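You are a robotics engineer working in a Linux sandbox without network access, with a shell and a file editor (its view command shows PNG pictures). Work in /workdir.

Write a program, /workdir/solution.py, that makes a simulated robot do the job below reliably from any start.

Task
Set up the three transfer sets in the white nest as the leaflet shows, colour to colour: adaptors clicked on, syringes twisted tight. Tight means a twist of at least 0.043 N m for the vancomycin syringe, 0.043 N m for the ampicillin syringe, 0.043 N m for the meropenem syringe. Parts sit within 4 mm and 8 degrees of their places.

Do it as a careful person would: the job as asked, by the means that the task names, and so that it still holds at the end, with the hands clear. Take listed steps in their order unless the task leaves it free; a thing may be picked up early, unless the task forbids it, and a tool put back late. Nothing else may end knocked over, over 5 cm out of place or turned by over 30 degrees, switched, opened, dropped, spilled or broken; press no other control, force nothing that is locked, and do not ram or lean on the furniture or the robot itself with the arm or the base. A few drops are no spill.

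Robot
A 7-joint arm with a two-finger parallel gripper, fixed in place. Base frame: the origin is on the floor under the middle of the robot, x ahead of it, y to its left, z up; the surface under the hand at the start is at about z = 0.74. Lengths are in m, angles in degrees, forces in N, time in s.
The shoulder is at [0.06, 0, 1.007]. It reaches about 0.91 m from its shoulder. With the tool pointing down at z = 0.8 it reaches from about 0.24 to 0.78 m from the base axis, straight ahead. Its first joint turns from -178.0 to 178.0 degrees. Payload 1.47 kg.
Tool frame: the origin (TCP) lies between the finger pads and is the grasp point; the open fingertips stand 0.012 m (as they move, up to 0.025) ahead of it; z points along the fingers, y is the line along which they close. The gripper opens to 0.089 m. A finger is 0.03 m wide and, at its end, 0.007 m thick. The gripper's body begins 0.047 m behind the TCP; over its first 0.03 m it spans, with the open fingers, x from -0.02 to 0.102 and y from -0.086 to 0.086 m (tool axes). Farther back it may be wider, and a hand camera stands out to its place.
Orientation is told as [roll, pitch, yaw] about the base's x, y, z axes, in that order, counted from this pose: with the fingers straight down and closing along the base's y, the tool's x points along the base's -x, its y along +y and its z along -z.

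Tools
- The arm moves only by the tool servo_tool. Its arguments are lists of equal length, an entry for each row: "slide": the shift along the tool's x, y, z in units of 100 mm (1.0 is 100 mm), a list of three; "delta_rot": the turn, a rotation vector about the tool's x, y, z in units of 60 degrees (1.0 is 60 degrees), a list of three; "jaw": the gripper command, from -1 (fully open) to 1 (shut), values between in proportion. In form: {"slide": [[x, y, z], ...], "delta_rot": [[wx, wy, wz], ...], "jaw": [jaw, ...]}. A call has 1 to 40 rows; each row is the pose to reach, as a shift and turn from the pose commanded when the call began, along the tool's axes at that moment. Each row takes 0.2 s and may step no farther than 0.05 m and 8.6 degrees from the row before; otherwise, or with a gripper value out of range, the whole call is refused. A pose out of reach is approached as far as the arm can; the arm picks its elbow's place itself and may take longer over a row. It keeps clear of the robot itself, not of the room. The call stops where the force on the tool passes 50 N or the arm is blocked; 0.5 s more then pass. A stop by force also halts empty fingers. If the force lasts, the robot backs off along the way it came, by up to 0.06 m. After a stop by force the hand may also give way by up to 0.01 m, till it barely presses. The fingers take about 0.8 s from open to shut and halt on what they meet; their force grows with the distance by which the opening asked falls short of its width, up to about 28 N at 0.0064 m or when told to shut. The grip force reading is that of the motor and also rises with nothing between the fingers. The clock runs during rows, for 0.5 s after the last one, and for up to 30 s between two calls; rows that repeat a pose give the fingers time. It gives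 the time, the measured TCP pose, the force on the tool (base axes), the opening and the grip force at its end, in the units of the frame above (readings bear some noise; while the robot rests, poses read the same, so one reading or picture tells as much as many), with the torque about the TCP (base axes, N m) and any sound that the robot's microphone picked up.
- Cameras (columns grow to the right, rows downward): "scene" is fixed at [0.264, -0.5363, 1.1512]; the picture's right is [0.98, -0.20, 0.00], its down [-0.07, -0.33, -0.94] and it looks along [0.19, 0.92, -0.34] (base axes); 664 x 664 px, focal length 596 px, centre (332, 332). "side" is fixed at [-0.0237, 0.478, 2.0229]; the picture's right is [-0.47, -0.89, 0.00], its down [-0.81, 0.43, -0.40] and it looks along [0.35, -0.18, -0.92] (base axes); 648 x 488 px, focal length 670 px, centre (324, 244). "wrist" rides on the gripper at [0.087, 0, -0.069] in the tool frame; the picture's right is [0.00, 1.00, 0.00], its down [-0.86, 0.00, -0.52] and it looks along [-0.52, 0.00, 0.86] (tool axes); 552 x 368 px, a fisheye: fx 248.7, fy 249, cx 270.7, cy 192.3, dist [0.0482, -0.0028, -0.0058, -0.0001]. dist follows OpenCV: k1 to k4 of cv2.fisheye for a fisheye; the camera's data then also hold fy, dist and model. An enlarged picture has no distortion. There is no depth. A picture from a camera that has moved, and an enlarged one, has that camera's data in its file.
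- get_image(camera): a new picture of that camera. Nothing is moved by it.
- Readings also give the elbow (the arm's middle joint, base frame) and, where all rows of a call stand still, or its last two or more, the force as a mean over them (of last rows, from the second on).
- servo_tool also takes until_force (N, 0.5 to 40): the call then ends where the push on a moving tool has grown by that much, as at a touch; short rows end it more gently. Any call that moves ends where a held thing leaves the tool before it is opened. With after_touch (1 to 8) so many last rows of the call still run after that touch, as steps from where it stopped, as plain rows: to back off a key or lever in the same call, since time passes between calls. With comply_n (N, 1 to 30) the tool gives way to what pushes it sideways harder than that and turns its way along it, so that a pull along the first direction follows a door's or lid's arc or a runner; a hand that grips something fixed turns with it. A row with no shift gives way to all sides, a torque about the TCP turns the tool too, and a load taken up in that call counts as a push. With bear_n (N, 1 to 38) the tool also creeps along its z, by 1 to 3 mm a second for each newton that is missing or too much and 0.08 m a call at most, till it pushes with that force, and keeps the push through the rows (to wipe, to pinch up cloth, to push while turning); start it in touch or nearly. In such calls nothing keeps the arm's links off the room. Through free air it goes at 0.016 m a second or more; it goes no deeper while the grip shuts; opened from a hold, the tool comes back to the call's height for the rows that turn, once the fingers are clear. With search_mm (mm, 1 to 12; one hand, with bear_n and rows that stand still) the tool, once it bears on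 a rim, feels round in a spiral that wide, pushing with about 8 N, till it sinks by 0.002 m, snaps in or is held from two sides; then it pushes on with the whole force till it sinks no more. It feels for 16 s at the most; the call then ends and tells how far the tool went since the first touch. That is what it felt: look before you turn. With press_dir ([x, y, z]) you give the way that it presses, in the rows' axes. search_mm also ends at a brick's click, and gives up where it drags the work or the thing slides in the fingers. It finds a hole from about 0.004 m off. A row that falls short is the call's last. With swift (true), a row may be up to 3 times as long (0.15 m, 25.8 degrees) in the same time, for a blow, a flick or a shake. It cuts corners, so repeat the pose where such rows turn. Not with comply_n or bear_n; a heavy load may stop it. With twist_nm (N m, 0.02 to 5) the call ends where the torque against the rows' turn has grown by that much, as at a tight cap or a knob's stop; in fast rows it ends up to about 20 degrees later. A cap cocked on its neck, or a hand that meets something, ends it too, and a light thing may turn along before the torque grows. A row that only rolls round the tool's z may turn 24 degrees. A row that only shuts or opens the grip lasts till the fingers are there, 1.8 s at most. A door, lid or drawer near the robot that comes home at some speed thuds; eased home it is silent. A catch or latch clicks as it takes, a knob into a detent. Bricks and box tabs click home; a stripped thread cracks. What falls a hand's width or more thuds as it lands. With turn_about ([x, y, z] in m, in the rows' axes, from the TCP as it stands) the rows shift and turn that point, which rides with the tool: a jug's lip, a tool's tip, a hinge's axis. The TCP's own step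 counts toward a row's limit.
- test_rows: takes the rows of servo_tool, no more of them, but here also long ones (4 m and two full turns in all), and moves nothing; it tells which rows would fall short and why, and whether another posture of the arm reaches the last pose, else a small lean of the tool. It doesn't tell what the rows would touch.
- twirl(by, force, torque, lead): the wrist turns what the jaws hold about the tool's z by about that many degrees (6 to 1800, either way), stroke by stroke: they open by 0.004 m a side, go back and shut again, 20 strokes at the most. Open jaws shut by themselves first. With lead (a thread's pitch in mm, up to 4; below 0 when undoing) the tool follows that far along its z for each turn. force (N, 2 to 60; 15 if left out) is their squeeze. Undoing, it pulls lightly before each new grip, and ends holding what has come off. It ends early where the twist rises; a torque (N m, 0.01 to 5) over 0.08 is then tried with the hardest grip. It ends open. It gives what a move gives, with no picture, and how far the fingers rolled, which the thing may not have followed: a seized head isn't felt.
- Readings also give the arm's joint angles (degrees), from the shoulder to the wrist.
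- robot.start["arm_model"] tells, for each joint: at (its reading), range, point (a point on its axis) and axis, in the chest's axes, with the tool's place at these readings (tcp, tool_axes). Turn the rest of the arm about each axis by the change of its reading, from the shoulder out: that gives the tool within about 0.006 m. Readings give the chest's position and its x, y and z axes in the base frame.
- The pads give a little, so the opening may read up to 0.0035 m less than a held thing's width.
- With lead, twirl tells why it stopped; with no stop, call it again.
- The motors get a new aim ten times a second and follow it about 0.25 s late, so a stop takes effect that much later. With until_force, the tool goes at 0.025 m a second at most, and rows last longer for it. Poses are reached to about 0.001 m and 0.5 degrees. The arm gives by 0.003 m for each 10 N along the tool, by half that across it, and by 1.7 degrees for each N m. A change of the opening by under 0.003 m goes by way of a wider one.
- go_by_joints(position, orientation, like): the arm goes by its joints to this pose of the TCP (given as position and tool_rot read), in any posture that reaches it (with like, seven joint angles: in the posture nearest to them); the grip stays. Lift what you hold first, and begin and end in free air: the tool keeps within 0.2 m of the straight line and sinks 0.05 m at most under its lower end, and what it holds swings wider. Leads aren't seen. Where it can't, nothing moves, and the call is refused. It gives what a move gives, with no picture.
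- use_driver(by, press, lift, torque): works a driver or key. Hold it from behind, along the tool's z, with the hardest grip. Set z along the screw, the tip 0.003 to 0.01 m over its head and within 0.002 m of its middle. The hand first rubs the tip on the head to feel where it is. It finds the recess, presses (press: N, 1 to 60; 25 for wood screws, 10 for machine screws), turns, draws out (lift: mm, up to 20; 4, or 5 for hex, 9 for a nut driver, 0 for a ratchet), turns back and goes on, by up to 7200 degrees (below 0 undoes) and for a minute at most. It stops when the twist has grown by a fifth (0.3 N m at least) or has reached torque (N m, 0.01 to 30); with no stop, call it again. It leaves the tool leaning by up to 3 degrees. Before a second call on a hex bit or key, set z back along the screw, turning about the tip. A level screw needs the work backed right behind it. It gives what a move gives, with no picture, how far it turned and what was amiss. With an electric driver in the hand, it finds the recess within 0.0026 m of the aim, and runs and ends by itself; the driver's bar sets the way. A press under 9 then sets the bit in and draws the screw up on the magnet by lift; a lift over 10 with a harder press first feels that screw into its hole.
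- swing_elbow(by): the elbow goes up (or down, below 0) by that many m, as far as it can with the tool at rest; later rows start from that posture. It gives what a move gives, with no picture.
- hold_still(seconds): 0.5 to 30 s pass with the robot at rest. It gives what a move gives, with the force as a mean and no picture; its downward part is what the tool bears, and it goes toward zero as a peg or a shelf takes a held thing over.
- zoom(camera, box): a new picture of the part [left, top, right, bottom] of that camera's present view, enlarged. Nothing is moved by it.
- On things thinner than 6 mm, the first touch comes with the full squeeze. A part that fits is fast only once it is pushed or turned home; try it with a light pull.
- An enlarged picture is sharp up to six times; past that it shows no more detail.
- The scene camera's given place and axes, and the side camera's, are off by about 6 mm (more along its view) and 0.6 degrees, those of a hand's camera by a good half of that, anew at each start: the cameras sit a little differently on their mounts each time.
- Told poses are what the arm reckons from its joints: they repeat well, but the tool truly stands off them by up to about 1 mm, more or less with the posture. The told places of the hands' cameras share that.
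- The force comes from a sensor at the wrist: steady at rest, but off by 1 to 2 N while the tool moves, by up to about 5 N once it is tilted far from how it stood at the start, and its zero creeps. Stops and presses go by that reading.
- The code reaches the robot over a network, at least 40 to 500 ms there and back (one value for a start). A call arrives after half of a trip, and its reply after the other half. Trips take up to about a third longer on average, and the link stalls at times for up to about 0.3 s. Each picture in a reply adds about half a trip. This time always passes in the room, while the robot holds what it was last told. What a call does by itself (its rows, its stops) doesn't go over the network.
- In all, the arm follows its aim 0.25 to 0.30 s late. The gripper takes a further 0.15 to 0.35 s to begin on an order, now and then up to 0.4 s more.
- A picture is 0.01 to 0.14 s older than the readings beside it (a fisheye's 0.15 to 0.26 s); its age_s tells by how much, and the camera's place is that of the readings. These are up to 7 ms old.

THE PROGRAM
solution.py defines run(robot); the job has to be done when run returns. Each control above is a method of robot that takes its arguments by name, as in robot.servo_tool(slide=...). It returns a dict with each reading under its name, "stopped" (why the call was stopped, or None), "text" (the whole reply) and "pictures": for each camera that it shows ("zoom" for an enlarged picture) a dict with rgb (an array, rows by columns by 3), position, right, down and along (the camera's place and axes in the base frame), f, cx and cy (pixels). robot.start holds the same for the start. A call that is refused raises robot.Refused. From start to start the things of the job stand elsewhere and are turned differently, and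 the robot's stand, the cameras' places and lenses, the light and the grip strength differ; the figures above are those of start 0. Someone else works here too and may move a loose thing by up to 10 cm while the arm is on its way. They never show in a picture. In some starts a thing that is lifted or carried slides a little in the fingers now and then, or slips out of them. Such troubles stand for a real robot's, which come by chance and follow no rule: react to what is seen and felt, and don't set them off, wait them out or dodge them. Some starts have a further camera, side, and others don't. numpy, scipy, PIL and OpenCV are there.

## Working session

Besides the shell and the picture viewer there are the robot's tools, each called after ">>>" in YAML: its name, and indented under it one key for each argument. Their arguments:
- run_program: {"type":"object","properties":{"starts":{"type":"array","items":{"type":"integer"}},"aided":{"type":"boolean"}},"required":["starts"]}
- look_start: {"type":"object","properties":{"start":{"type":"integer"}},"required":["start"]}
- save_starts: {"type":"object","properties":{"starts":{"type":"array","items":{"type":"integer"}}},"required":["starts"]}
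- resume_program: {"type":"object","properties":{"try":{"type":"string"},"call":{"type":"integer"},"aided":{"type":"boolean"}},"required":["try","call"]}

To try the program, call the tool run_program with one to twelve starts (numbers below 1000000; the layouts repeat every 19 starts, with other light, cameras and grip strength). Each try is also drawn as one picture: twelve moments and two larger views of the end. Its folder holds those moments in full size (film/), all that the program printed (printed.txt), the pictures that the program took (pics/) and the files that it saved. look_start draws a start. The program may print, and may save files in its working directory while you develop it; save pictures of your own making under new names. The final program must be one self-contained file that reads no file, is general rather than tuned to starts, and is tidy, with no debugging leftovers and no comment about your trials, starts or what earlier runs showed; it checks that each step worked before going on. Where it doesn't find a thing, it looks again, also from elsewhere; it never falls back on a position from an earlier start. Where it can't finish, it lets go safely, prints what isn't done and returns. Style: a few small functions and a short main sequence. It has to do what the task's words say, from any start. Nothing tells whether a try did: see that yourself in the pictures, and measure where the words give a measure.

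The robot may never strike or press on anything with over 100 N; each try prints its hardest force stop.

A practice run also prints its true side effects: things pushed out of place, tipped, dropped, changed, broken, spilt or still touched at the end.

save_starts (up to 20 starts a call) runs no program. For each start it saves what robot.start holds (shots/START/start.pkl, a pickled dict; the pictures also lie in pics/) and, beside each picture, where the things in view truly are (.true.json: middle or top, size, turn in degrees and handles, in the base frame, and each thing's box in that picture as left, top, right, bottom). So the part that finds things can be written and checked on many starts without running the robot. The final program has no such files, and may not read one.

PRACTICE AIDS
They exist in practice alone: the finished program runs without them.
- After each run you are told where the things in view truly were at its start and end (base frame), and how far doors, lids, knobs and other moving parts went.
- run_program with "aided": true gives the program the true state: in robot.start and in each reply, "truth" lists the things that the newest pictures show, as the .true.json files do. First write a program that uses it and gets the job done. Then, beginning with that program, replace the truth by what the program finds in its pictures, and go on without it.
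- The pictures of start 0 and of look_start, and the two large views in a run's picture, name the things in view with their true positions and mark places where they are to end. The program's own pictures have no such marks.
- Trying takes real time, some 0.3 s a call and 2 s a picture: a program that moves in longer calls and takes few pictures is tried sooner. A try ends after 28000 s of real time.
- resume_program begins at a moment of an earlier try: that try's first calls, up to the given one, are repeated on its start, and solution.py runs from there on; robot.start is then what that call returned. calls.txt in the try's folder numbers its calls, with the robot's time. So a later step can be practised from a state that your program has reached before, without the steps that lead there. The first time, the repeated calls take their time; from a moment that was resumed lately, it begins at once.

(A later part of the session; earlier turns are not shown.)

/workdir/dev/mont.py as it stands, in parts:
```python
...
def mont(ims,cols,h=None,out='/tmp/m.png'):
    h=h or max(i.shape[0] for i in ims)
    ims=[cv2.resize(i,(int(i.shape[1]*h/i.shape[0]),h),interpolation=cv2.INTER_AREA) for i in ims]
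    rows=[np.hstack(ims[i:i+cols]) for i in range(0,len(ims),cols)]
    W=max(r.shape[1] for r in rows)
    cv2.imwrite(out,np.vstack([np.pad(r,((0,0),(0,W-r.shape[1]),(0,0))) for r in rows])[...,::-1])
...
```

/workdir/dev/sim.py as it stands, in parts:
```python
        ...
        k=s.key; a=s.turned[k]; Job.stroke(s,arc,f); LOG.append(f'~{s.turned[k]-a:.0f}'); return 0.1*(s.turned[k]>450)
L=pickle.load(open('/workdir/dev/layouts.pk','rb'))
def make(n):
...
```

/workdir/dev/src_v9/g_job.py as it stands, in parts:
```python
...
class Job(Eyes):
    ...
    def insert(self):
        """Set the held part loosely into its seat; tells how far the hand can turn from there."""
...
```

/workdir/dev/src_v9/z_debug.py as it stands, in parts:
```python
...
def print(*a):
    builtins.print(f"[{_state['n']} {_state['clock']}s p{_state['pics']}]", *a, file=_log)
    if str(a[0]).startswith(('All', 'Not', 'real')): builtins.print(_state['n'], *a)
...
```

>>> run_program:
  starts: [100,101,102,103,104,105,106,107,108,109,110,111]
  aided: false

```text
start 100: the program ran to its end; ended at 735 s after 483 calls; force stops 0; side effects: none; picture: runs/036_start100/film.png
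truly, at the start (base frame, m): vial nest middle [0.569, 0.077, 0.755], turned -96.0 degrees; open vancomycin vial middle [0.391, 0.144, 0.776], turned 3.0 degrees; open ampicillin vial middle [0.298, 0.421, 0.776], turned -25.0 degrees; open meropenem vial middle [0.231, 0.351, 0.776], turned 30.0 degrees; blue vial adaptor middle [0.383, 0.298, 0.764], turned -47.0 degrees; vancomycin syringe middle [0.646, 0.245, 0.797], turned -71.0 degrees; green vial adaptor middle [0.542, 0.478, 0.758], turned 40.0 degrees; ampicillin syringe middle [0.32, 0.211, 0.797], turned -140.0 degrees; red vial adaptor middle [0.68, 0.175, 0.758], turned -26.0 degrees; meropenem syringe middle [0.388, 0.515, 0.797], turned -35.0 degrees; transfer set board middle [0.434, 0.315, 0.763], turned -45.0 degrees; transfer batch leaflet middle [0.775, 0.312, 0.873], turned -43.0 degrees
truly, at the end (base frame, m): vial nest middle [0.569, 0.077, 0.755], turned -96.0 degrees; open vancomycin vial middle [0.583, 0.152, 0.787], turned -31.0 degrees; open ampicillin vial middle [0.576, 0.077, 0.787], turned -88.0 degrees; open meropenem vial middle [0.569, 0.002, 0.787], turned -79.0 degrees; blue vial adaptor middle [0.583, 0.152, 0.832], turned -128.0 degrees; vancomycin syringe middle [0.583, 0.152, 0.9], turned 85.0 degrees; green vial adaptor middle [0.576, 0.077, 0.832], turned -115.0 degrees; ampicillin syringe middle [0.576, 0.077, 0.9], turned 84.0 degrees; red vial adaptor middle [0.569, 0.002, 0.832], turned -31.0 degrees; meropenem syringe middle [0.568, 0.002, 0.9], turned 85.0 degrees; transfer set board middle [0.434, 0.315, 0.763], turned -45.0 degrees
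All three sets are fitted and tight.

start 101: the program ran to its end; ended at 1007 s after 577 calls; force stops 0; side effects: none; picture: runs/036_start101/film.png
truly, at the start (base frame, m): vial nest middle [0.433, 0.408, 0.755], turned 59.0 degrees; open vancomycin vial middle [0.21, 0.59, 0.782], turned -102.0 degrees; open ampicillin vial middle [0.307, 0.449, 0.776], turned -138.0 degrees; open meropenem vial middle [0.059, 0.777, 0.776], turned 172.0 degrees; blue vial adaptor middle [0.221, 0.476, 0.758], turned 7.0 degrees; vancomycin syringe middle [0.262, 0.544, 0.797], turned 174.0 degrees; green vial adaptor middle [0.365, 0.578, 0.758], turned 31.0 degrees; ampicillin syringe middle [0.144, 0.532, 0.797], turned 18.0 degrees; red vial adaptor middle [0.151, 0.668, 0.764], turned -35.0 degrees; meropenem syringe middle [0.3, 0.625, 0.803], turned -93.0 degrees
truly, at the end (base frame, m): vial nest middle [0.433, 0.408, 0.755], turned 59.0 degrees; open vancomycin vial middle [0.389, 0.347, 0.787], turned -144.0 degrees; open ampicillin vial middle [0.428, 0.412, 0.787], turned 105.0 degrees; open meropenem vial middle [0.466, 0.477, 0.787], turned 41.0 degrees; blue vial adaptor middle [0.389, 0.347, 0.832], turned 81.0 degrees; vancomycin syringe middle [0.389, 0.347, 0.9], turned 59.0 degrees; green vial adaptor middle [0.428, 0.412, 0.832], turned -136.0 degrees; ampicillin syringe middle [0.428, 0.412, 0.9], turned -121.0 degrees; red vial adaptor middle [0.466, 0.477, 0.832], turned -170.0 degrees; meropenem syringe middle [0.466, 0.477, 0.9], turned 60.0 degrees
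All three sets are fitted and tight.

start 102: the program ran to its end; ended at 973 s after 562 calls; force stops 0; side effects: none; picture: runs/036_start102/film.png
truly, at the start (base frame, m): vial nest middle [0.603, 0.088, 0.755], turned -71.0 degrees; open vancomycin vial middle [0.715, 0.166, 0.776], turned -47.0 degrees; open ampicillin vial middle [0.668, 0.213, 0.776], turned 133.0 degrees; open meropenem vial middle [0.355, 0.482, 0.776], turned 16.0 degrees; blue vial adaptor middle [0.504, 0.502, 0.758], turned 144.0 degrees; vancomycin syringe middle [0.473, 0.55, 0.797], turned 67.0 degrees; green vial adaptor middle [0.453, 0.171, 0.761], turned -129.0 degrees; ampicillin syringe middle [0.204, 0.353, 0.797], turned 69.0 degrees; red vial adaptor middle [0.329, 0.293, 0.764], turned 13.0 degrees; meropenem syringe middle [0.274, 0.406, 0.797], turned 106.0 degrees; transfer set board middle [0.421, 0.315, 0.763], turned -45.0 degrees
truly, at the end (base frame, m): vial nest middle [0.603, 0.088, 0.755], turned -71.0 degrees; open vancomycin vial middle [0.585, 0.162, 0.787], turned -58.0 degrees; open ampicillin vial middle [0.608, 0.09, 0.787], turned 63.0 degrees; open meropenem vial middle [0.632, 0.018, 0.787], turned 132.0 degrees; blue vial adaptor middle [0.585, 0.162, 0.832], turned -168.0 degrees; vancomycin syringe middle [0.585, 0.161, 0.9], turned -71.0 degrees; green vial adaptor middle [0.608, 0.09, 0.832], turned 159.0 degrees; ampicillin syringe middle [0.608, 0.09, 0.9], turned -72.0 degrees; red vial adaptor middle [0.632, 0.018, 0.832], turned 149.0 degrees; meropenem syringe middle [0.632, 0.018, 0.9], turned 109.0 degrees
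Looking again: the fingers did not get hold of the red adaptor.
All three sets are fitted and tight.

start 103: the program ran to its end; ended at 881 s after 506 calls; force stops 0; side effects: none; picture: runs/036_start103/film.png
truly, at the start (base frame, m): vial nest middle [0.578, 0.062, 0.755], turned -140.0 degrees; open vancomycin vial middle [0.33, 0.183, 0.761], turned -50.0 degrees; open ampicillin vial middle [0.446, 0.426, 0.776], turned 170.0 degrees; open meropenem vial middle [0.356, 0.343, 0.776], turned -164.0 degrees; blue vial adaptor middle [0.552, 0.197, 0.764], turned -138.0 degrees; vancomycin syringe middle [0.486, 0.117, 0.803], turned -57.0 degrees; green vial adaptor middle [0.531, 0.4, 0.758], turned -142.0 degrees; ampicillin syringe middle [0.774, 0.063, 0.797], turned -2.0 degrees; red vial adaptor middle [0.726, -0.03, 0.758], turned 56.0 degrees; meropenem syringe middle [0.417, 0.277, 0.803], turned -24.0 degrees; transfer set board middle [0.491, 0.244, 0.763], turned -45.0 degrees
truly, at the end (base frame, m): vial nest middle [0.578, 0.062, 0.755], turned -140.0 degrees; open vancomycin vial middle [0.64, 0.107, 0.787], turned -71.0 degrees; open ampicillin vial middle [0.582, 0.058, 0.787], turned 47.0 degrees; open meropenem vial middle [0.525, 0.009, 0.787], turned 27.0 degrees; blue vial adaptor middle [0.64, 0.106, 0.832], turned 138.0 degrees; vancomycin syringe middle [0.64, 0.106, 0.9], turned -139.0 degrees; green vial adaptor middle [0.582, 0.058, 0.832], turned 93.0 degrees; ampicillin syringe middle [0.582, 0.058, 0.9], turned -140.0 degrees; red vial adaptor middle [0.525, 0.009, 0.832], turned -23.0 degrees; meropenem syringe middle [0.525, 0.009, 0.9], turned -140.0 degrees; transfer set board middle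 [0.491, 0.244, 0.763], turned -45.0 degrees
All three sets are fitted and tight.

start 104: the program ran to its end; ended at 880 s after 511 calls; force stops 0; side effects: none; picture: runs/036_start104/film.png
truly, at the start (base frame, m): vial nest middle [0.715, 0.017, 0.755], turned -141.0 degrees; open vancomycin vial middle [0.342, 0.343, 0.776], turned 127.0 degrees; open ampicillin vial middle [0.497, 0.115, 0.782], turned 53.0 degrees; open meropenem vial middle [0.509, 0.29, 0.782], turned -55.0 degrees; blue vial adaptor middle [0.52, 0.523, 0.758], turned -23.0 degrees; vancomycin syringe middle [0.664, 0.219, 0.797], turned 113.0 degrees; green vial adaptor middle [0.277, 0.234, 0.758], turned -112.0 degrees; ampicillin syringe middle [0.55, 0.386, 0.797], turned 116.0 degrees; red vial adaptor middle [0.54, 0.066, 0.758], turned 130.0 degrees; meropenem syringe middle [0.452, 0.187, 0.803], turned -61.0 degrees; transfer set board middle [0.492, 0.244, 0.763], turned -45.0 degrees; transfer batch leaflet middle [0.845, 0.243, 0.873], turned -42.0 degrees
truly, at the end (base frame, m): vial nest middle [0.715, 0.017, 0.755], turned -141.0 degrees; open vancomycin vial middle [0.777, 0.06, 0.787], turned -27.0 degrees; open ampicillin vial middle [0.72, 0.012, 0.787], turned 5.0 degrees; open meropenem vial middle [0.661, -0.034, 0.787], turned -148.0 degrees; blue vial adaptor middle [0.777, 0.059, 0.832], turned -120.0 degrees; vancomycin syringe middle [0.778, 0.059, 0.9], turned 40.0 degrees; green vial adaptor middle [0.72, 0.012, 0.832], turned 138.0 degrees; ampicillin syringe middle [0.72, 0.012, 0.9], turned -141.0 degrees; red vial adaptor middle [0.661, -0.034, 0.832], turned 36.0 degrees; meropenem syringe middle [0.661, -0.034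, 0.9], turned -140.0 degrees; transfer set board middle [0.492, 0.244, 0.763], turned -45.0 degrees
All three sets are fitted and tight.

start 105: the program ran to its end; ended at 879 s after 556 calls; force stops 0; side effects: none; picture: runs/036_start105/film.png
truly, at the start (base frame, m): vial nest middle [0.565, 0.086, 0.755], turned -104.0 degrees; open vancomycin vial middle [0.444, 0.116, 0.776], turned 109.0 degrees; open ampicillin vial middle [0.549, 0.498, 0.78], turned 106.0 degrees; open meropenem vial middle [0.383, 0.367, 0.776], turned -89.0 degrees; blue vial adaptor middle [0.435, 0.366, 0.764], turned 168.0 degrees; vancomycin syringe middle [0.561, 0.436, 0.803], turned -4.0 degrees; green vial adaptor middle [0.408, 0.463, 0.762], turned -9.0 degrees; ampicillin syringe middle [0.406, 0.31, 0.797], turned -66.0 degrees; red vial adaptor middle [0.638, 0.41, 0.758], turned -51.0 degrees; meropenem syringe middle [0.433, 0.517, 0.797], turned 37.0 degrees; transfer set board middle [0.52, 0.375, 0.763], turned -90.0 degrees; transfer batch leaflet middle [0.763, 0.116, 0.873], turned -89.0 degrees
truly, at the end (base frame, m): vial nest middle [0.565, 0.086, 0.755], turned -104.0 degrees; open vancomycin vial middle [0.589, 0.158, 0.787], turned 61.0 degrees; open ampicillin vial middle [0.571, 0.085, 0.787], turned 17.0 degrees; open meropenem vial middle [0.554, 0.012, 0.787], turned 79.0 degrees; blue vial adaptor middle [0.589, 0.158, 0.832], turned 62.0 degrees; vancomycin syringe middle [0.589, 0.159, 0.9], turned -103.0 degrees; green vial adaptor middle [0.571, 0.085, 0.832], turned 115.0 degrees; ampicillin syringe middle [0.571, 0.085, 0.9], turned 77.0 degrees; red vial adaptor middle [0.554, 0.012, 0.832], turned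 -103.0 degrees; meropenem syringe middle [0.554, 0.012, 0.9], turned -104.0 degrees; transfer batch leaflet middle [0.763, 0.116, 0.873], turned -89.0 degrees; transfer set board middle [0.52, 0.375, 0.763], turned -90.0 degrees
Looking again: the blue vial is not where it was thought to be.
All three sets are fitted and tight.

start 106: the program ran to its end; ended at 1096 s after 555 calls; force stops 0; side effects: none; picture: runs/036_start106/film.png
truly, at the start (base frame, m): vial nest middle [0.456, 0.408, 0.755], turned 146.0 degrees; open vancomycin vial middle [0.117, 0.366, 0.776], turned 179.0 degrees; open ampicillin vial middle [0.081, 0.712, 0.776], turned 36.0 degrees; open meropenem vial middle [0.018, 0.475, 0.776], turned 31.0 degrees; blue vial adaptor middle [0.356, 0.56, 0.758], turned 48.0 degrees; vancomycin syringe middle [0.013, 0.541, 0.797], turned -180.0 degrees; green vial adaptor middle [0.301, 0.409, 0.758], turned 18.0 degrees; ampicillin syringe middle [0.264, 0.526, 0.803], turned -5.0 degrees; red vial adaptor middle [0.195, 0.433, 0.764], turned -76.0 degrees; meropenem syringe middle [-0.006, 0.6, 0.797], turned 103.0 degrees
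truly, at the end (base frame, m): vial nest middle [0.456, 0.408, 0.755], turned 146.0 degrees; open vancomycin vial middle [0.515, 0.362, 0.787], turned 56.0 degrees; open ampicillin vial middle [0.453, 0.404, 0.787], turned 159.0 degrees; open meropenem vial middle [0.391, 0.446, 0.787], turned -61.0 degrees; blue vial adaptor middle [0.515, 0.362, 0.832], turned -16.0 degrees; vancomycin syringe middle [0.515, 0.362, 0.9], turned -34.0 degrees; green vial adaptor middle [0.453, 0.404, 0.832], turned 174.0 degrees; ampicillin syringe middle [0.453, 0.404, 0.9], turned 146.0 degrees; red vial adaptor middle [0.391, 0.446, 0.832], turned -157.0 degrees; meropenem syringe middle [0.391, 0.446, 0.9], turned -34.0 degrees; transfer set board middle [0.175, 0.52, 0.763], turned 0.0 degrees
Looking again: the blue vial is not where it was thought to be.
All three sets are fitted and tight.

start 107: the program ran to its end; ended at 804 s after 542 calls; force stops 0; side effects: none; picture: runs/036_start107/film.png
truly, at the start (base frame, m): vial nest middle [0.616, 0.088, 0.755], turned -113.0 degrees; open vancomycin vial middle [0.469, 0.191, 0.776], turned 12.0 degrees; open ampicillin vial middle [0.631, 0.294, 0.779], turned -164.0 degrees; open meropenem vial middle [0.658, 0.602, 0.776], turned 112.0 degrees; blue vial adaptor middle [0.423, 0.46, 0.758], turned -65.0 degrees; vancomycin syringe middle [0.569, 0.263, 0.797], turned 97.0 degrees; green vial adaptor middle [0.554, 0.573, 0.758], turned 142.0 degrees; ampicillin syringe middle [0.397, 0.292, 0.797], turned 11.0 degrees; red vial adaptor middle [0.515, 0.367, 0.764], turned 21.0 degrees; meropenem syringe middle [0.413, 0.349, 0.797], turned 118.0 degrees
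truly, at the end (base frame, m): vial nest middle [0.616, 0.088, 0.755], turned -113.0 degrees; open vancomycin vial middle [0.652, 0.155, 0.787], turned -55.0 degrees; open ampicillin vial middle [0.622, 0.086, 0.787], turned 132.0 degrees; open meropenem vial middle [0.593, 0.018, 0.787], turned 32.0 degrees; blue vial adaptor middle [0.652, 0.155, 0.832], turned 178.0 degrees; vancomycin syringe middle [0.651, 0.155, 0.9], turned -113.0 degrees; green vial adaptor middle [0.622, 0.087, 0.832], turned 45.0 degrees; ampicillin syringe middle [0.622, 0.087, 0.9], turned -113.0 degrees; red vial adaptor middle [0.593, 0.018, 0.832], turned -76.0 degrees; meropenem syringe middle [0.593, 0.018, 0.9], turned -112.0 degrees; transfer batch leaflet middle [0.818, 0.233, 0.873], turned -91.0 degrees
Looking again: the fingers did not get hold of the blue adaptor.
All three sets are fitted and tight.

start 108: the program ran to its end; ended at 872 s after 525 calls; force stops 0; side effects: none; picture: runs/036_start108/film.png
truly, at the start (base frame, m): vial nest middle [0.691, 0.005, 0.755], turned 123.0 degrees; open vancomycin vial middle [0.441, 0.298, 0.782], turned -127.0 degrees; open ampicillin vial middle [0.391, 0.379, 0.776], turned 4.0 degrees; open meropenem vial middle [0.49, 0.153, 0.782], turned -42.0 degrees; blue vial adaptor middle [0.384, 0.162, 0.758], turned 87.0 degrees; vancomycin syringe middle [0.451, 0.425, 0.797], turned 53.0 degrees; green vial adaptor middle [0.608, 0.385, 0.758], turned -163.0 degrees; ampicillin syringe middle [0.334, 0.309, 0.797], turned -157.0 degrees; red vial adaptor middle [0.541, 0.197, 0.764], turned 7.0 degrees; meropenem syringe middle [0.616, 0.327, 0.779], turned 28.0 degrees; transfer set board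 middle [0.491, 0.244, 0.763], turned -45.0 degrees
truly, at the end (base frame, m): vial nest middle [0.691, 0.005, 0.755], turned 123.0 degrees; open vancomycin vial middle [0.726, -0.062, 0.787], turned 60.0 degrees; open ampicillin vial middle [0.687, 0.001, 0.787], turned 179.0 degrees; open meropenem vial middle [0.644, 0.065, 0.787], turned 175.0 degrees; blue vial adaptor middle [0.726, -0.062, 0.832], turned -76.0 degrees; vancomycin syringe middle [0.726, -0.062, 0.9], turned 123.0 degrees; green vial adaptor middle [0.687, 0.001, 0.832], turned -113.0 degrees; ampicillin syringe middle [0.686, 0.001, 0.9], turned -57.0 degrees; red vial adaptor middle [0.644, 0.065, 0.832], turned -140.0 degrees; meropenem syringe middle [0.644, 0.065, 0.9], turned 123.0 degrees; transfer set board middle [0.491, 0.244, 0.763], turned -45.0 degrees
All three sets are fitted and tight.

start 109: the program ran to its end; ended at 1038 s after 616 calls; force stops 0; side effects: none; picture: runs/036_start109/film.png
truly, at the start (base frame, m): vial nest middle [0.497, 0.473, 0.755], turned -121.0 degrees; open vancomycin vial middle [0.003, 0.407, 0.78], turned -134.0 degrees; open ampicillin vial middle [0.084, 0.729, 0.776], turned 139.0 degrees; open meropenem vial middle [0.189, 0.329, 0.776], turned 97.0 degrees; blue vial adaptor middle [0.317, 0.308, 0.758], turned 156.0 degrees; vancomycin syringe middle [0.336, 0.432, 0.797], turned -51.0 degrees; green vial adaptor middle [-0.01, 0.611, 0.758], turned 102.0 degrees; ampicillin syringe middle [0.079, 0.335, 0.797], turned 177.0 degrees; red vial adaptor middle [0.272, 0.565, 0.758], turned 128.0 degrees; meropenem syringe middle [0.348, 0.561, 0.797], turned -7.0 degrees; transfer set board middle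 [0.125, 0.47, 0.763], turned 0.0 degrees; transfer batch leaflet middle [0.386, 0.717, 0.873], turned -2.0 degrees
truly, at the end (base frame, m): vial nest middle [0.497, 0.473, 0.755], turned -121.0 degrees; open vancomycin vial middle [0.54, 0.534, 0.787], turned 63.0 degrees; open ampicillin vial middle [0.502, 0.469, 0.787], turned 20.0 degrees; open meropenem vial middle [0.464, 0.405, 0.787], turned -31.0 degrees; blue vial adaptor middle [0.54, 0.534, 0.832], turned 65.0 degrees; vancomycin syringe middle [0.54, 0.534, 0.9], turned 60.0 degrees; green vial adaptor middle [0.502, 0.469, 0.832], turned -63.0 degrees; ampicillin syringe middle [0.502, 0.47, 0.9], turned 60.0 degrees; red vial adaptor middle [0.464, 0.405, 0.832], turned -89.0 degrees; meropenem syringe middle [0.464, 0.405, 0.9], turned -120.0 degrees; transfer set board middle [0.125, 0.47, 0.763], turned 0.0 degrees
All three sets are fitted and tight.

start 110: the program ran to its end; ended at 978 s after 551 calls; force stops 0; side effects: none; picture: runs/036_start110/film.png
truly, at the start (base frame, m): vial nest middle [0.69, -0.04, 0.755], turned -90.0 degrees; open vancomycin vial middle [0.6, -0.042, 0.776], turned -108.0 degrees; open ampicillin vial middle [0.766, -0.069, 0.776], turned 0.0 degrees; open meropenem vial middle [0.529, 0.302, 0.776], turned 76.0 degrees; blue vial adaptor middle [0.596, 0.015, 0.758], turned -30.0 degrees; vancomycin syringe middle [0.881, 0.294, 0.797], turned 125.0 degrees; green vial adaptor middle [0.64, 0.406, 0.758], turned 167.0 degrees; ampicillin syringe middle [0.623, 0.047, 0.754], turned 107.0 degrees; red vial adaptor middle [0.765, 0.383, 0.758], turned -59.0 degrees; meropenem syringe middle [0.532, 0.23, 0.797], turned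 -116.0 degrees; transfer set board middle [0.67, 0.225, 0.763], turned -90.0 degrees
truly, at the end (base frame, m): vial nest middle [0.69, -0.04, 0.755], turned -90.0 degrees; open vancomycin vial middle [0.696, 0.036, 0.787], turned 149.0 degrees; open ampicillin vial middle [0.697, -0.039, 0.787], turned 143.0 degrees; open meropenem vial middle [0.697, -0.114, 0.787], turned 173.0 degrees; blue vial adaptor middle [0.696, 0.036, 0.832], turned -89.0 degrees; vancomycin syringe middle [0.696, 0.036, 0.9], turned -89.0 degrees; green vial adaptor middle [0.697, -0.039, 0.832], turned -42.0 degrees; ampicillin syringe middle [0.697, -0.039, 0.9], turned -90.0 degrees; red vial adaptor middle [0.697, -0.114, 0.832], turned 60.0 degrees; meropenem syringe middle [0.697, -0.114, 0.9], turned -90.0 degrees
All three sets are fitted and tight.

start 111: the program ran to its end; ended at 1171 s after 750 calls; force stops 0; side effects: none; picture: runs/036_start111/film.png
truly, at the start (base frame, m): vial nest middle [0.597, 0.15, 0.755], turned 35.0 degrees; open vancomycin vial middle [0.466, 0.328, 0.78], turned 163.0 degrees; open ampicillin vial middle [0.495, 0.194, 0.776], turned 143.0 degrees; open meropenem vial middle [0.255, 0.409, 0.782], turned -117.0 degrees; blue vial adaptor middle [0.554, 0.323, 0.758], turned -15.0 degrees; vancomycin syringe middle [0.248, 0.499, 0.797], turned -122.0 degrees; green vial adaptor middle [0.436, 0.558, 0.758], turned -122.0 degrees; ampicillin syringe middle [0.403, 0.175, 0.797], turned -120.0 degrees; red vial adaptor middle [0.358, 0.572, 0.758], turned -13.0 degrees; meropenem syringe middle [0.327, 0.275, 0.803], turned -70.0 degrees; transfer set board middle [0.35, 0.385, 0.763], turned -45.0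 degrees
truly, at the end (base frame, m): vial nest middle [0.597, 0.15, 0.755], turned 35.0 degrees; open vancomycin vial middle [0.533, 0.113, 0.787], turned 67.0 degrees; open ampicillin vial middle [0.594, 0.156, 0.787], turned 35.0 degrees; open meropenem vial middle [0.655, 0.199, 0.787], turned 96.0 degrees; blue vial adaptor middle [0.533, 0.113, 0.832], turned -108.0 degrees; vancomycin syringe middle [0.533, 0.113, 0.9], turned 35.0 degrees; green vial adaptor middle [0.594, 0.156, 0.832], turned 94.0 degrees; ampicillin syringe middle [0.594, 0.156, 0.9], turned 35.0 degrees; red vial adaptor middle [0.655, 0.199, 0.832], turned -158.0 degrees; meropenem syringe middle [0.655, 0.199, 0.9], turned 35.0 degrees; transfer set board middle [0.35, 0.385, 0.763], turned -45.0 degrees; transfer batch leaflet middle [0.689, 0.398, 0.873], turned -47.0 degrees
Looking again: the red vial is not where it was thought to be.
Looking again: the green vial can't be seated as it is held.
All three sets are fitted and tight.
```

View /workdir/runs/036_start111/film.png

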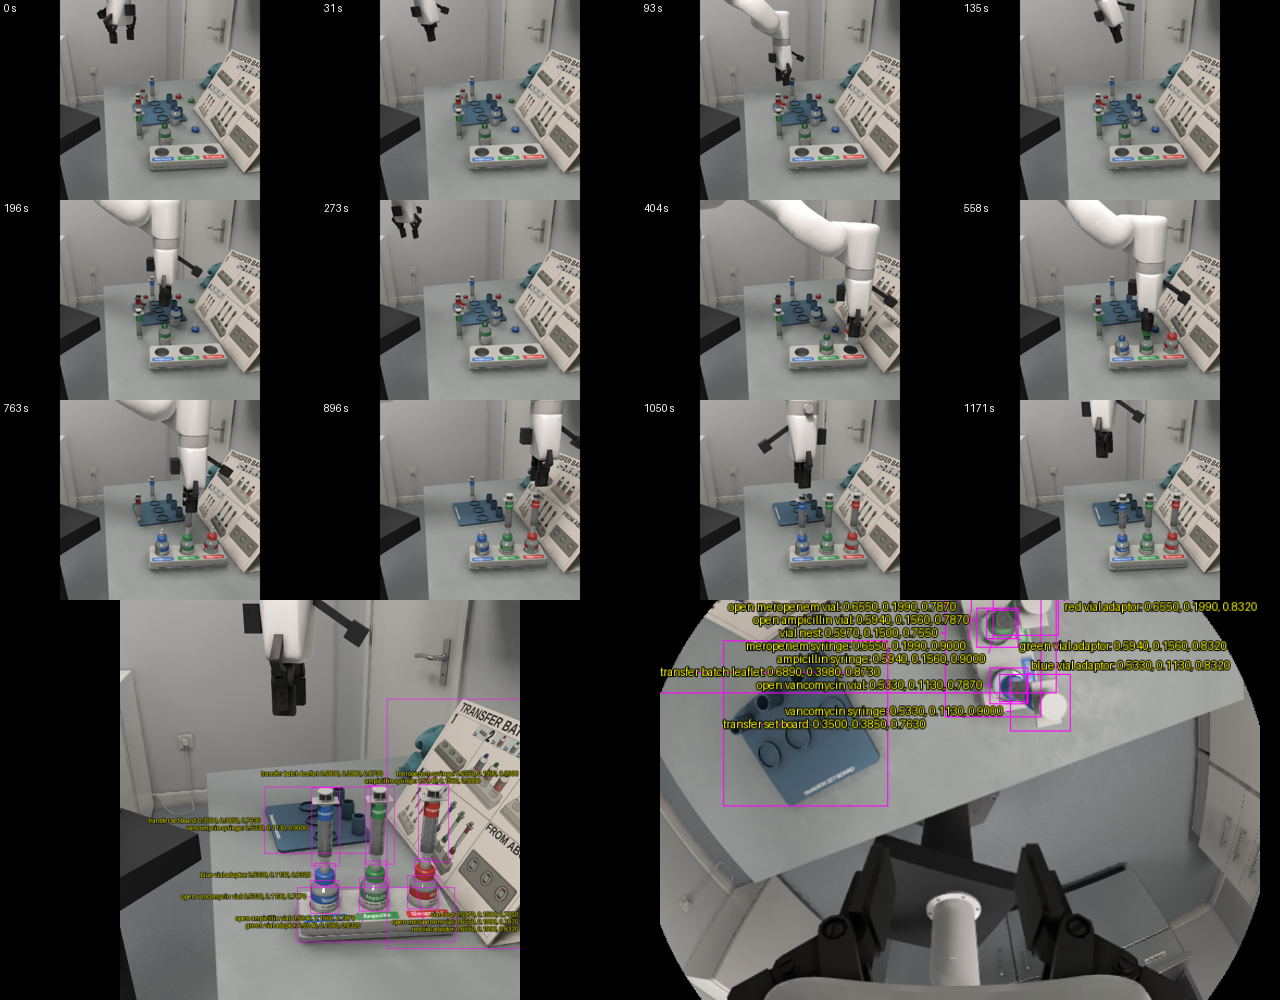

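```bash
cd /workdir; ls runs/036_start111 | head; head -c 1500 runs/036_start111/calls.txt; echo; tail -n 30 runs/036_start111/calls.txt | cut -c1-260; grep -il "thud" runs/036_*/calls.txt; grep -c -i "click\|snap" runs/036_*/calls.txt
```

```text
calls.txt
film
film.png
pics
printed.txt
solution.py
1 1.1 s hold_still
2 2.1 s servo_tool
3 3.2 s hold_still
4 3.3 s get_image
5 6.7 s go_by_joints
6 8.5 s servo_tool
7 9.6 s hold_still
8 9.6 s get_image
9 10.9 s go_by_joints
10 12.0 s hold_still
11 12.1 s get_image
12 13.4 s go_by_joints
13 14.5 s hold_still
14 14.6 s get_image
15 16.0 s go_by_joints
16 17.1 s hold_still
17 17.2 s get_image
18 18.9 s go_by_joints
19 20.0 s hold_still
20 20.0 s get_image
21 22.2 s go_by_joints
22 23.2 s hold_still
23 23.3 s get_image
24 24.6 s go_by_joints
25 25.7 s hold_still
26 25.8 s get_image
27 27.9 s go_by_joints
28 29.0 s hold_still
29 29.1 s get_image
30 31.2 s go_by_joints
31 32.2 s hold_still
32 32.3 s get_image
33 33.6 s go_by_joints
34 34.7 s hold_still
35 34.8 s get_image
36 36.1 s go_by_joints
37 37.1 s hold_still
38 37.2 s get_image
39 38.5 s go_by_joints
40 39.6 s hold_still
41 39.7 s get_image
42 50.2 s servo_tool
43 53.5 s go_by_joints
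44 54.6 s hold_still
45 54.7 s zoom
46 57.9 s go_by_joints
47 59.0 s hold_still
48 59.1 s zoom
49 61.8 s go_by_joints
50 62.8 s hold_still
51 62.9 s zoom
52 79.8 s go_by_joints
53 80.8 s hold_still
54 80.9 s zoom
55 83.6 s go_by_joints
56 84.7 s hold_still
57 84.7 s zoom
58 87.5 s servo_tool
59 90.2 s go_by_joints
60 91.2 s hold_still
61 91.3 s zoom
62 92.8 s servo_tool
63 94.1 s go_by_joints
64 95.2 s hold_still
65 95.3 s zoom
66 97.9 s go_by_joints
67 99.0 s hold_still
68 99.1 s zoom
69 104.7 s go_by_joints
70 105.8 s hold_still
71 105.9 s zoom
72 108.6 s go_by_joints
73 109.6 s hold_still
74
721 1135.9 s servo_tool
722 1138.1 s servo_tool
723 1139.3 s servo_tool
724 1141.0 s servo_tool
725 1142.4 s servo_tool
726 1143.8 s go_by_joints
727 1144.9 s hold_still
728 1144.9 s zoom
729 1145.1 s zoom
730 1147.8 s go_by_joints
731 1148.8 s hold_still
732 1148.9 s zoom
733 1149.0 s zoom
734 1152.8 s go_by_joints
735 1153.9 s hold_still
736 1154.0 s zoom
737 1154.1 s zoom
738 1156.8 s go_by_joints
739 1157.9 s hold_still
740 1158.0 s zoom
741 1158.1 s zoom
742 1162.0 s go_by_joints
743 1163.1 s hold_still
744 1163.2 s zoom
745 1163.3 s zoom
746 1166.0 s go_by_joints
747 1167.1 s hold_still
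748 1167.2 s zoom
749 1167.3 s zoom
750 1171.1 s go_by_joints
runs/036_start100/calls.txt:0
runs/036_start101/calls.txt:0
runs/036_start102/calls.txt:0
runs/036_start103/calls.txt:0
runs/036_start104/calls.txt:0
runs/036_start105/calls.txt:0
runs/036_start106/calls.txt:0
runs/036_start107/calls.txt:0
runs/036_start108/calls.txt:0
runs/036_start109/calls.txt:0
runs/036_start110/calls.txt:0
runs/036_start111/calls.txt:0
```

```bash
cd /workdir; for s in 100 101 102 103 104 105 106 107 108 109 110 111; do echo "== $s"; cat runs/036_start$s/printed.txt; grep -n get_image runs/036_start$s/calls.txt | awk -F'[: ]' 'NR==1||$2-p>12{printf "%s(%ss) ",$2,$3}{p=$2}'; echo; done; ls runs/036_start102/pics | head -40; cat dev/t14.py dev/mont.py
```

```text
== 100
All three sets are fitted and tight.
4(3.8s) 
== 101
All three sets are fitted and tight.
4(4.2s) 
== 102
Looking again: the fingers did not get hold of the red adaptor.
All three sets are fitted and tight.
4(4.1s) 174(288.9s) 
== 103
All three sets are fitted and tight.
4(3.8s) 
== 104
All three sets are fitted and tight.
4(4.2s) 
== 105
Looking again: the blue vial is not where it was thought to be.
All three sets are fitted and tight.
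4(3.6s) 75(115.3s) 
== 106
Looking again: the blue vial is not where it was thought to be.
All three sets are fitted and tight.
4(4.5s) 75(150.0s) 
== 107
Looking again: the fingers did not get hold of the blue adaptor.
All three sets are fitted and tight.
4(3.1s) 175(239.4s) 
== 108
All three sets are fitted and tight.
4(3.5s) 
== 109
All three sets are fitted and tight.
4(3.7s) 
== 110
All three sets are fitted and tight.
4(3.6s) 
== 111
Looking again: the red vial is not where it was thought to be.
Looking again: the green vial can't be seated as it is held.
All three sets are fitted and tight.
4(3.3s) 75(112.8s) 145(216.5s) 
000_scene.json
000_scene.png
000_side.json
000_side.png
000_wrist.json
000_wrist.png
004_scene.json
004_scene.png
009_wrist.json
009_wrist.png
012_wrist.json
012_wrist.png
016_wrist.json
016_wrist.png
019_wrist.json
019_wrist.png
023_wrist.json
023_wrist.png
026_wrist.json
026_wrist.png
030_wrist.json
030_wrist.png
033_wrist.json
033_wrist.png
037_wrist.json
037_wrist.png
041_wrist.json
041_wrist.png
044_wrist.json
044_wrist.png
048_wrist.json
048_wrist.png
053_zoom.json
053_zoom.png
057_zoom.json
057_zoom.png
061_zoom.json
061_zoom.png
065_zoom.json
065_zoom.png
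from sv import *
S=shots(sys.argv[1]); a,b=int(sys.argv[2]),int(sys.argv[3])
ims=[]
for s in S:
    if a<=s['n']<=b and 'view_of' in s['stack']:
        v=view(s); k,W=s['cur'][:2]
        im=np.clip(v.rgb*150,0,255).astype(np.uint8)
        for p in outline(k[0],W,v,True)[1]: cv2.circle(im,tuple(int(round(x)) for x in p),1,(255,255,0),-1)
        cv2.putText(im,f"{s['n']} {k}",(5,20),0,0.6,(255,0,0),2); ims.append(im)
mont(ims[:8],4,330)
import sys,pickle,cv2,numpy as np
def mont(ims,cols,h=None,out='/tmp/m.png'):
    h=h or max(i.shape[0] for i in ims)
    ims=[cv2.resize(i,(int(i.shape[1]*h/i.shape[0]),h),interpolation=cv2.INTER_AREA) for i in ims]
    rows=[np.hstack(ims[i:i+cols]) for i in range(0,len(ims),cols)]
    W=max(r.shape[1] for r in rows)
    cv2.imwrite(out,np.vstack([np.pad(r,((0,0),(0,W-r.shape[1]),(0,0))) for r in rows])[...,::-1])
if __name__=='__main__':
    S=pickle.load(open(sys.argv[1]+'/shots.pkl','rb'))
    if len(sys.argv)==2:
        for i,s in enumerate(S): print(i,s['cam'],s['tag'],s['pic']['rgb'].shape,s['pic']['f'],s['p'],s['w'])
    else: mont([S[int(i)]['pic']['rgb'] for i in sys.argv[2].split(',')],int(sys.argv[3]),int(sys.argv[4]) if len(sys.argv)>4 else None)
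```

```bash
cd /workdir; cat > dev/pm.py <<'E'
import sys,glob,os,cv2,numpy as np
sys.path.insert(0,'/workdir/dev')
from mont import mont
ims=[]
for spec in sys.argv[1:]:
    run,a,b=spec.split(':')
    for f in sorted(glob.glob(f'/workdir/runs/{run}/pics/*.png')):
        n=int(os.path.basename(f).split('_')[0])
        if int(a)<=n<=int(b):
            im=cv2.imread(f)[...,::-1].copy(); im=cv2.resize(im,(int(im.shape[1]*260/im.shape[0]),260),interpolation=cv2.INTER_AREA)
            cv2.putText(im,f"{run[-3:]}:{n}",(5,20),0,0.6,(255,0,0),2); ims.append(im)
mont(ims,5,260)
print(len(ims))
E
ls runs/036_start102/pics | grep png | tr '\n' ' '; echo; sed -n 150,176p runs/036_start102/calls.txt | tr '\n' ';'; echo; ls runs/036_start107/pics | grep png | tr '\n' ' ';echo; sed -n 150,176p runs/036_start107/calls.txt | tr '\n' ';'; echo;  ls runs/036_start111/pics | grep png | tr '\n' ' '; sed -n 120,165p runs/036_start111/calls.txt | tr '\n' ';'
```

```text
000_scene.png 000_side.png 000_wrist.png 004_scene.png 009_wrist.png 012_wrist.png 016_wrist.png 019_wrist.png 023_wrist.png 026_wrist.png 030_wrist.png 033_wrist.png 037_wrist.png 041_wrist.png 044_wrist.png 048_wrist.png 053_zoom.png 057_zoom.png 061_zoom.png 065_zoom.png 069_zoom.png 074_zoom.png 085_zoom.png 086_zoom.png 100_zoom.png 101_zoom.png 104_zoom.png 105_zoom.png 109_zoom.png 112_zoom.png 117_zoom.png 128_zoom.png 129_zoom.png 133_zoom.png 141_zoom.png 142_zoom.png 146_zoom.png 147_zoom.png 150_zoom.png 154_zoom.png 158_zoom.png 168_zoom.png 169_zoom.png 179_zoom.png 180_zoom.png 184_zoom.png 185_zoom.png 188_zoom.png 192_zoom.png 196_zoom.png 204_scene.png 208_wrist.png 211_wrist.png 214_wrist.png 217_wrist.png 221_wrist.png 224_wrist.png 227_wrist.png 230_wrist.png 233_wrist.png 237_wrist.png 240_wrist.png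 243_wrist.png 248_zoom.png 251_zoom.png 254_zoom.png 258_zoom.png 261_zoom.png 264_zoom.png 268_zoom.png 272_zoom.png 282_zoom.png 283_zoom.png 294_zoom.png 295_zoom.png 298_zoom.png 299_zoom.png 302_zoom.png 305_zoom.png 310_zoom.png 319_zoom.png 320_zoom.png 334_zoom.png 335_zoom.png 338_zoom.png 339_zoom.png 342_zoom.png 347_zoom.png 352_zoom.png 362_zoom.png 363_zoom.png 376_zoom.png 377_zoom.png 380_zoom.png 381_zoom.png 385_zoom.png 388_zoom.png 392_zoom.png 402_zoom.png 403_zoom.png 416_zoom.png 417_zoom.png 421_zoom.png 422_zoom.png 446_zoom.png 447_zoom.png 450_zoom.png 451_zoom.png 454_zoom.png 458_zoom.png 462_zoom.png 471_zoom.png 472_zoom.png 484_zoom.png 485_zoom.png 488_zoom.png 489_zoom.png 524_zoom.png 525_zoom.png 528_zoom.png 529_zoom.png 532_zoom.png 535_zoom.png 539_zoom.png 549_zoom.png 550_zoom.png 562_zoom.png 563_zoom.png 566_zoom.png 567_zoom.png 591_zoom.png 592_zoom.png 595_zoom.png 596_zoom.png 599_zoom.png 600_zoom.png 604_zoom.png 605_zoom.png 608_zoom.png 609_zoom.png 612_zoom.png 613_zoom.png 
150 249.2 s go_by_joints;151 250.5 s hold_still;152 250.7 s zoom;153 251.2 s zoom;154 254.1 s go_by_joints;155 255.4 s hold_still;156 255.7 s zoom;157 256.1 s zoom;158 262.9 s go_by_joints;159 264.2 s hold_still;160 264.4 s zoom;161 268.6 s go_by_joints;162 269.8 s hold_still;163 270.1 s zoom;164 273.0 s servo_tool;165 277.0 s go_by_joints;166 278.3 s hold_still;167 278.5 s zoom;168 280.2 s servo_tool;169 282.8 s servo_tool;170 284.2 s servo_tool;171 285.6 s servo_tool;172 287.4 s servo_tool;173 288.6 s hold_still;174 288.9 s get_image;175 290.8 s go_by_joints;176 292.4 s servo_tool;
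000_scene.png 000_side.png 000_wrist.png 004_scene.png 009_wrist.png 012_wrist.png 016_wrist.png 019_wrist.png 023_wrist.png 026_wrist.png 030_wrist.png 033_wrist.png 037_wrist.png 040_wrist.png 044_wrist.png 047_wrist.png 053_zoom.png 056_zoom.png 060_zoom.png 064_zoom.png 067_zoom.png 072_zoom.png 082_zoom.png 083_zoom.png 093_zoom.png 094_zoom.png 097_zoom.png 098_zoom.png 102_zoom.png 105_zoom.png 111_zoom.png 122_zoom.png 123_zoom.png 135_zoom.png 136_zoom.png 140_zoom.png 141_zoom.png 144_zoom.png 148_zoom.png 152_zoom.png 163_zoom.png 164_zoom.png 175_zoom.png 176_zoom.png 179_zoom.png 180_zoom.png 185_zoom.png 190_zoom.png 195_zoom.png 203_scene.png 207_wrist.png 210_wrist.png 213_wrist.png 216_wrist.png 220_wrist.png 223_wrist.png 226_wrist.png 229_wrist.png 232_wrist.png 236_wrist.png 239_wrist.png 242_wrist.png 247_zoom.png 250_zoom.png 253_zoom.png 257_zoom.png 260_zoom.png 263_zoom.png 267_zoom.png 271_zoom.png 281_zoom.png 282_zoom.png 292_zoom.png 293_zoom.png 297_zoom.png 298_zoom.png 302_zoom.png 305_zoom.png 310_zoom.png 319_zoom.png 320_zoom.png 331_zoom.png 332_zoom.png 335_zoom.png 336_zoom.png 339_zoom.png 343_zoom.png 347_zoom.png 356_zoom.png 357_zoom.png 368_zoom.png 369_zoom.png 372_zoom.png 373_zoom.png 376_zoom.png 380_zoom.png 384_zoom.png 393_zoom.png 394_zoom.png 405_zoom.png 406_zoom.png 409_zoom.png 410_zoom.png 436_zoom.png 437_zoom.png 440_zoom.png 441_zoom.png 444_zoom.png 447_zoom.png 452_zoom.png 461_zoom.png 462_zoom.png 473_zoom.png 474_zoom.png 477_zoom.png 478_zoom.png 503_zoom.png 504_zoom.png 507_zoom.png 508_zoom.png 511_zoom.png 515_zoom.png 519_zoom.png 528_zoom.png 529_zoom.png 540_zoom.png 541_zoom.png 544_zoom.png 545_zoom.png 569_zoom.png 570_zoom.png 573_zoom.png 574_zoom.png 577_zoom.png 578_zoom.png 581_zoom.png 582_zoom.png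 585_zoom.png 586_zoom.png 590_zoom.png 591_zoom.png 
150 205.3 s zoom;151 205.3 s zoom;152 208.0 s go_by_joints;153 209.0 s hold_still;154 209.1 s zoom;155 209.2 s zoom;156 215.6 s go_by_joints;157 216.5 s go_by_joints;158 217.6 s hold_still;159 217.6 s zoom;160 220.4 s go_by_joints;161 221.3 s go_by_joints;162 222.4 s hold_still;163 222.4 s zoom;164 225.0 s servo_tool;165 227.2 s go_by_joints;166 229.6 s go_by_joints;167 230.6 s hold_still;168 230.7 s zoom;169 232.0 s servo_tool;170 234.2 s servo_tool;171 235.3 s servo_tool;172 236.7 s servo_tool;173 238.3 s servo_tool;174 239.3 s hold_still;175 239.4 s get_image;176 241.6 s go_by_joints;
000_scene.png 000_side.png 000_wrist.png 004_scene.png 009_wrist.png 012_wrist.png 016_wrist.png 019_wrist.png 023_wrist.png 026_wrist.png 030_wrist.png 033_wrist.png 037_wrist.png 040_wrist.png 044_wrist.png 047_wrist.png 052_zoom.png 056_zoom.png 059_zoom.png 063_zoom.png 066_zoom.png 071_zoom.png 076_zoom.png 080_zoom.png 084_zoom.png 087_zoom.png 088_scene.png 092_wrist.png 096_wrist.png 099_wrist.png 103_wrist.png 106_wrist.png 109_wrist.png 113_wrist.png 116_wrist.png 120_wrist.png 123_wrist.png 126_wrist.png 130_wrist.png 135_zoom.png 139_zoom.png 142_zoom.png 146_zoom.png 149_zoom.png 153_zoom.png 156_zoom.png 161_zoom.png 168_scene.png 171_wrist.png 174_wrist.png 177_wrist.png 180_wrist.png 184_wrist.png 187_wrist.png 190_wrist.png 193_wrist.png 197_wrist.png 200_wrist.png 203_wrist.png 206_wrist.png 209_wrist.png 213_wrist.png 216_wrist.png 221_zoom.png 224_zoom.png 227_zoom.png 231_zoom.png 234_zoom.png 238_zoom.png 241_zoom.png 245_zoom.png 254_zoom.png 255_zoom.png 262_zoom.png 271_zoom.png 272_zoom.png 275_zoom.png 276_zoom.png 280_zoom.png 283_zoom.png 287_zoom.png 297_zoom.png 298_zoom.png 309_zoom.png 310_zoom.png 313_zoom.png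 314_zoom.png 318_zoom.png 321_zoom.png 325_zoom.png 333_zoom.png 334_zoom.png 339_zoom.png 346_zoom.png 347_zoom.png 350_zoom.png 351_zoom.png 355_zoom.png 358_zoom.png 362_zoom.png 371_zoom.png 372_zoom.png 383_zoom.png 384_zoom.png 387_zoom.png 388_zoom.png 391_zoom.png 395_zoom.png 400_zoom.png 409_zoom.png 410_zoom.png 423_zoom.png 424_zoom.png 427_zoom.png 428_zoom.png 431_zoom.png 434_zoom.png 439_zoom.png 448_zoom.png 449_zoom.png 463_zoom.png 464_zoom.png 467_zoom.png 468_zoom.png 471_zoom.png 474_zoom.png 478_zoom.png 487_zoom.png 488_zoom.png 501_zoom.png 502_zoom.png 505_zoom.png 506_zoom.png 568_zoom.png 569_zoom.png 572_zoom.png 573_zoom.png 577_zoom.png 580_zoom.png 584_zoom.png 592_zoom.png 593_zoom.png 606_zoom.png 607_zoom.png 611_zoom.png 612_zoom.png 676_zoom.png 677_zoom.png 680_zoom.png 681_zoom.png 684_zoom.png 687_zoom.png 691_zoom.png 700_zoom.png 701_zoom.png 714_zoom.png 715_zoom.png 718_zoom.png 719_zoom.png 780_zoom.png 781_zoom.png 784_zoom.png 785_zoom.png 788_zoom.png 789_zoom.png 792_zoom.png 793_zoom.png 796_zoom.png 797_zoom.png 801_zoom.png 802_zoom.png 120 173.1 s go_by_joints;121 174.2 s hold_still;122 174.3 s zoom;123 179.0 s go_by_joints;124 180.1 s hold_still;125 180.2 s zoom;126 182.8 s go_by_joints;127 183.9 s hold_still;128 184.0 s zoom;129 196.0 s go_by_joints;130 197.1 s hold_still;131 197.2 s zoom;132 199.8 s go_by_joints;133 200.9 s hold_still;134 201.0 s zoom;135 203.0 s servo_tool;136 205.6 s go_by_joints;137 206.7 s hold_still;138 206.8 s zoom;139 208.1 s servo_tool;140 210.4 s servo_tool;141 212.2 s servo_tool;142 213.2 s hold_still;143 215.3 s servo_tool;144 216.5 s hold_still;145 216.5 s get_image;146 218.4 s go_by_joints;147 219.5 s hold_still;148 219.6 s get_image;149 221.0 s go_by_joints;150 222.1 s hold_still;151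 222.2 s get_image;152 223.6 s go_by_joints;153 224.7 s hold_still;154 224.8 s get_image;155 226.3 s go_by_joints;156 227.4 s hold_still;157 227.5 s get_image;158 229.1 s go_by_joints;159 230.1 s hold_still;160 230.2 s get_image;161 231.9 s go_by_joints;162 233.0 s hold_still;163 233.1 s get_image;164 234.7 s go_by_joints;165 235.8 s hold_still;
```

```bash
cd /workdir; python3 dev/pm.py 036_start102:188:196 036_start102:258:272 036_start107:185:195 036_start107:257:271; cp /tmp/m.png /tmp/m1.png; python3 dev/pm.py 036_start111:63:87 036_start111:146:161 036_start111:231:241; cp /tmp/m.png /tmp/m2.png
```

```text
16
16
```

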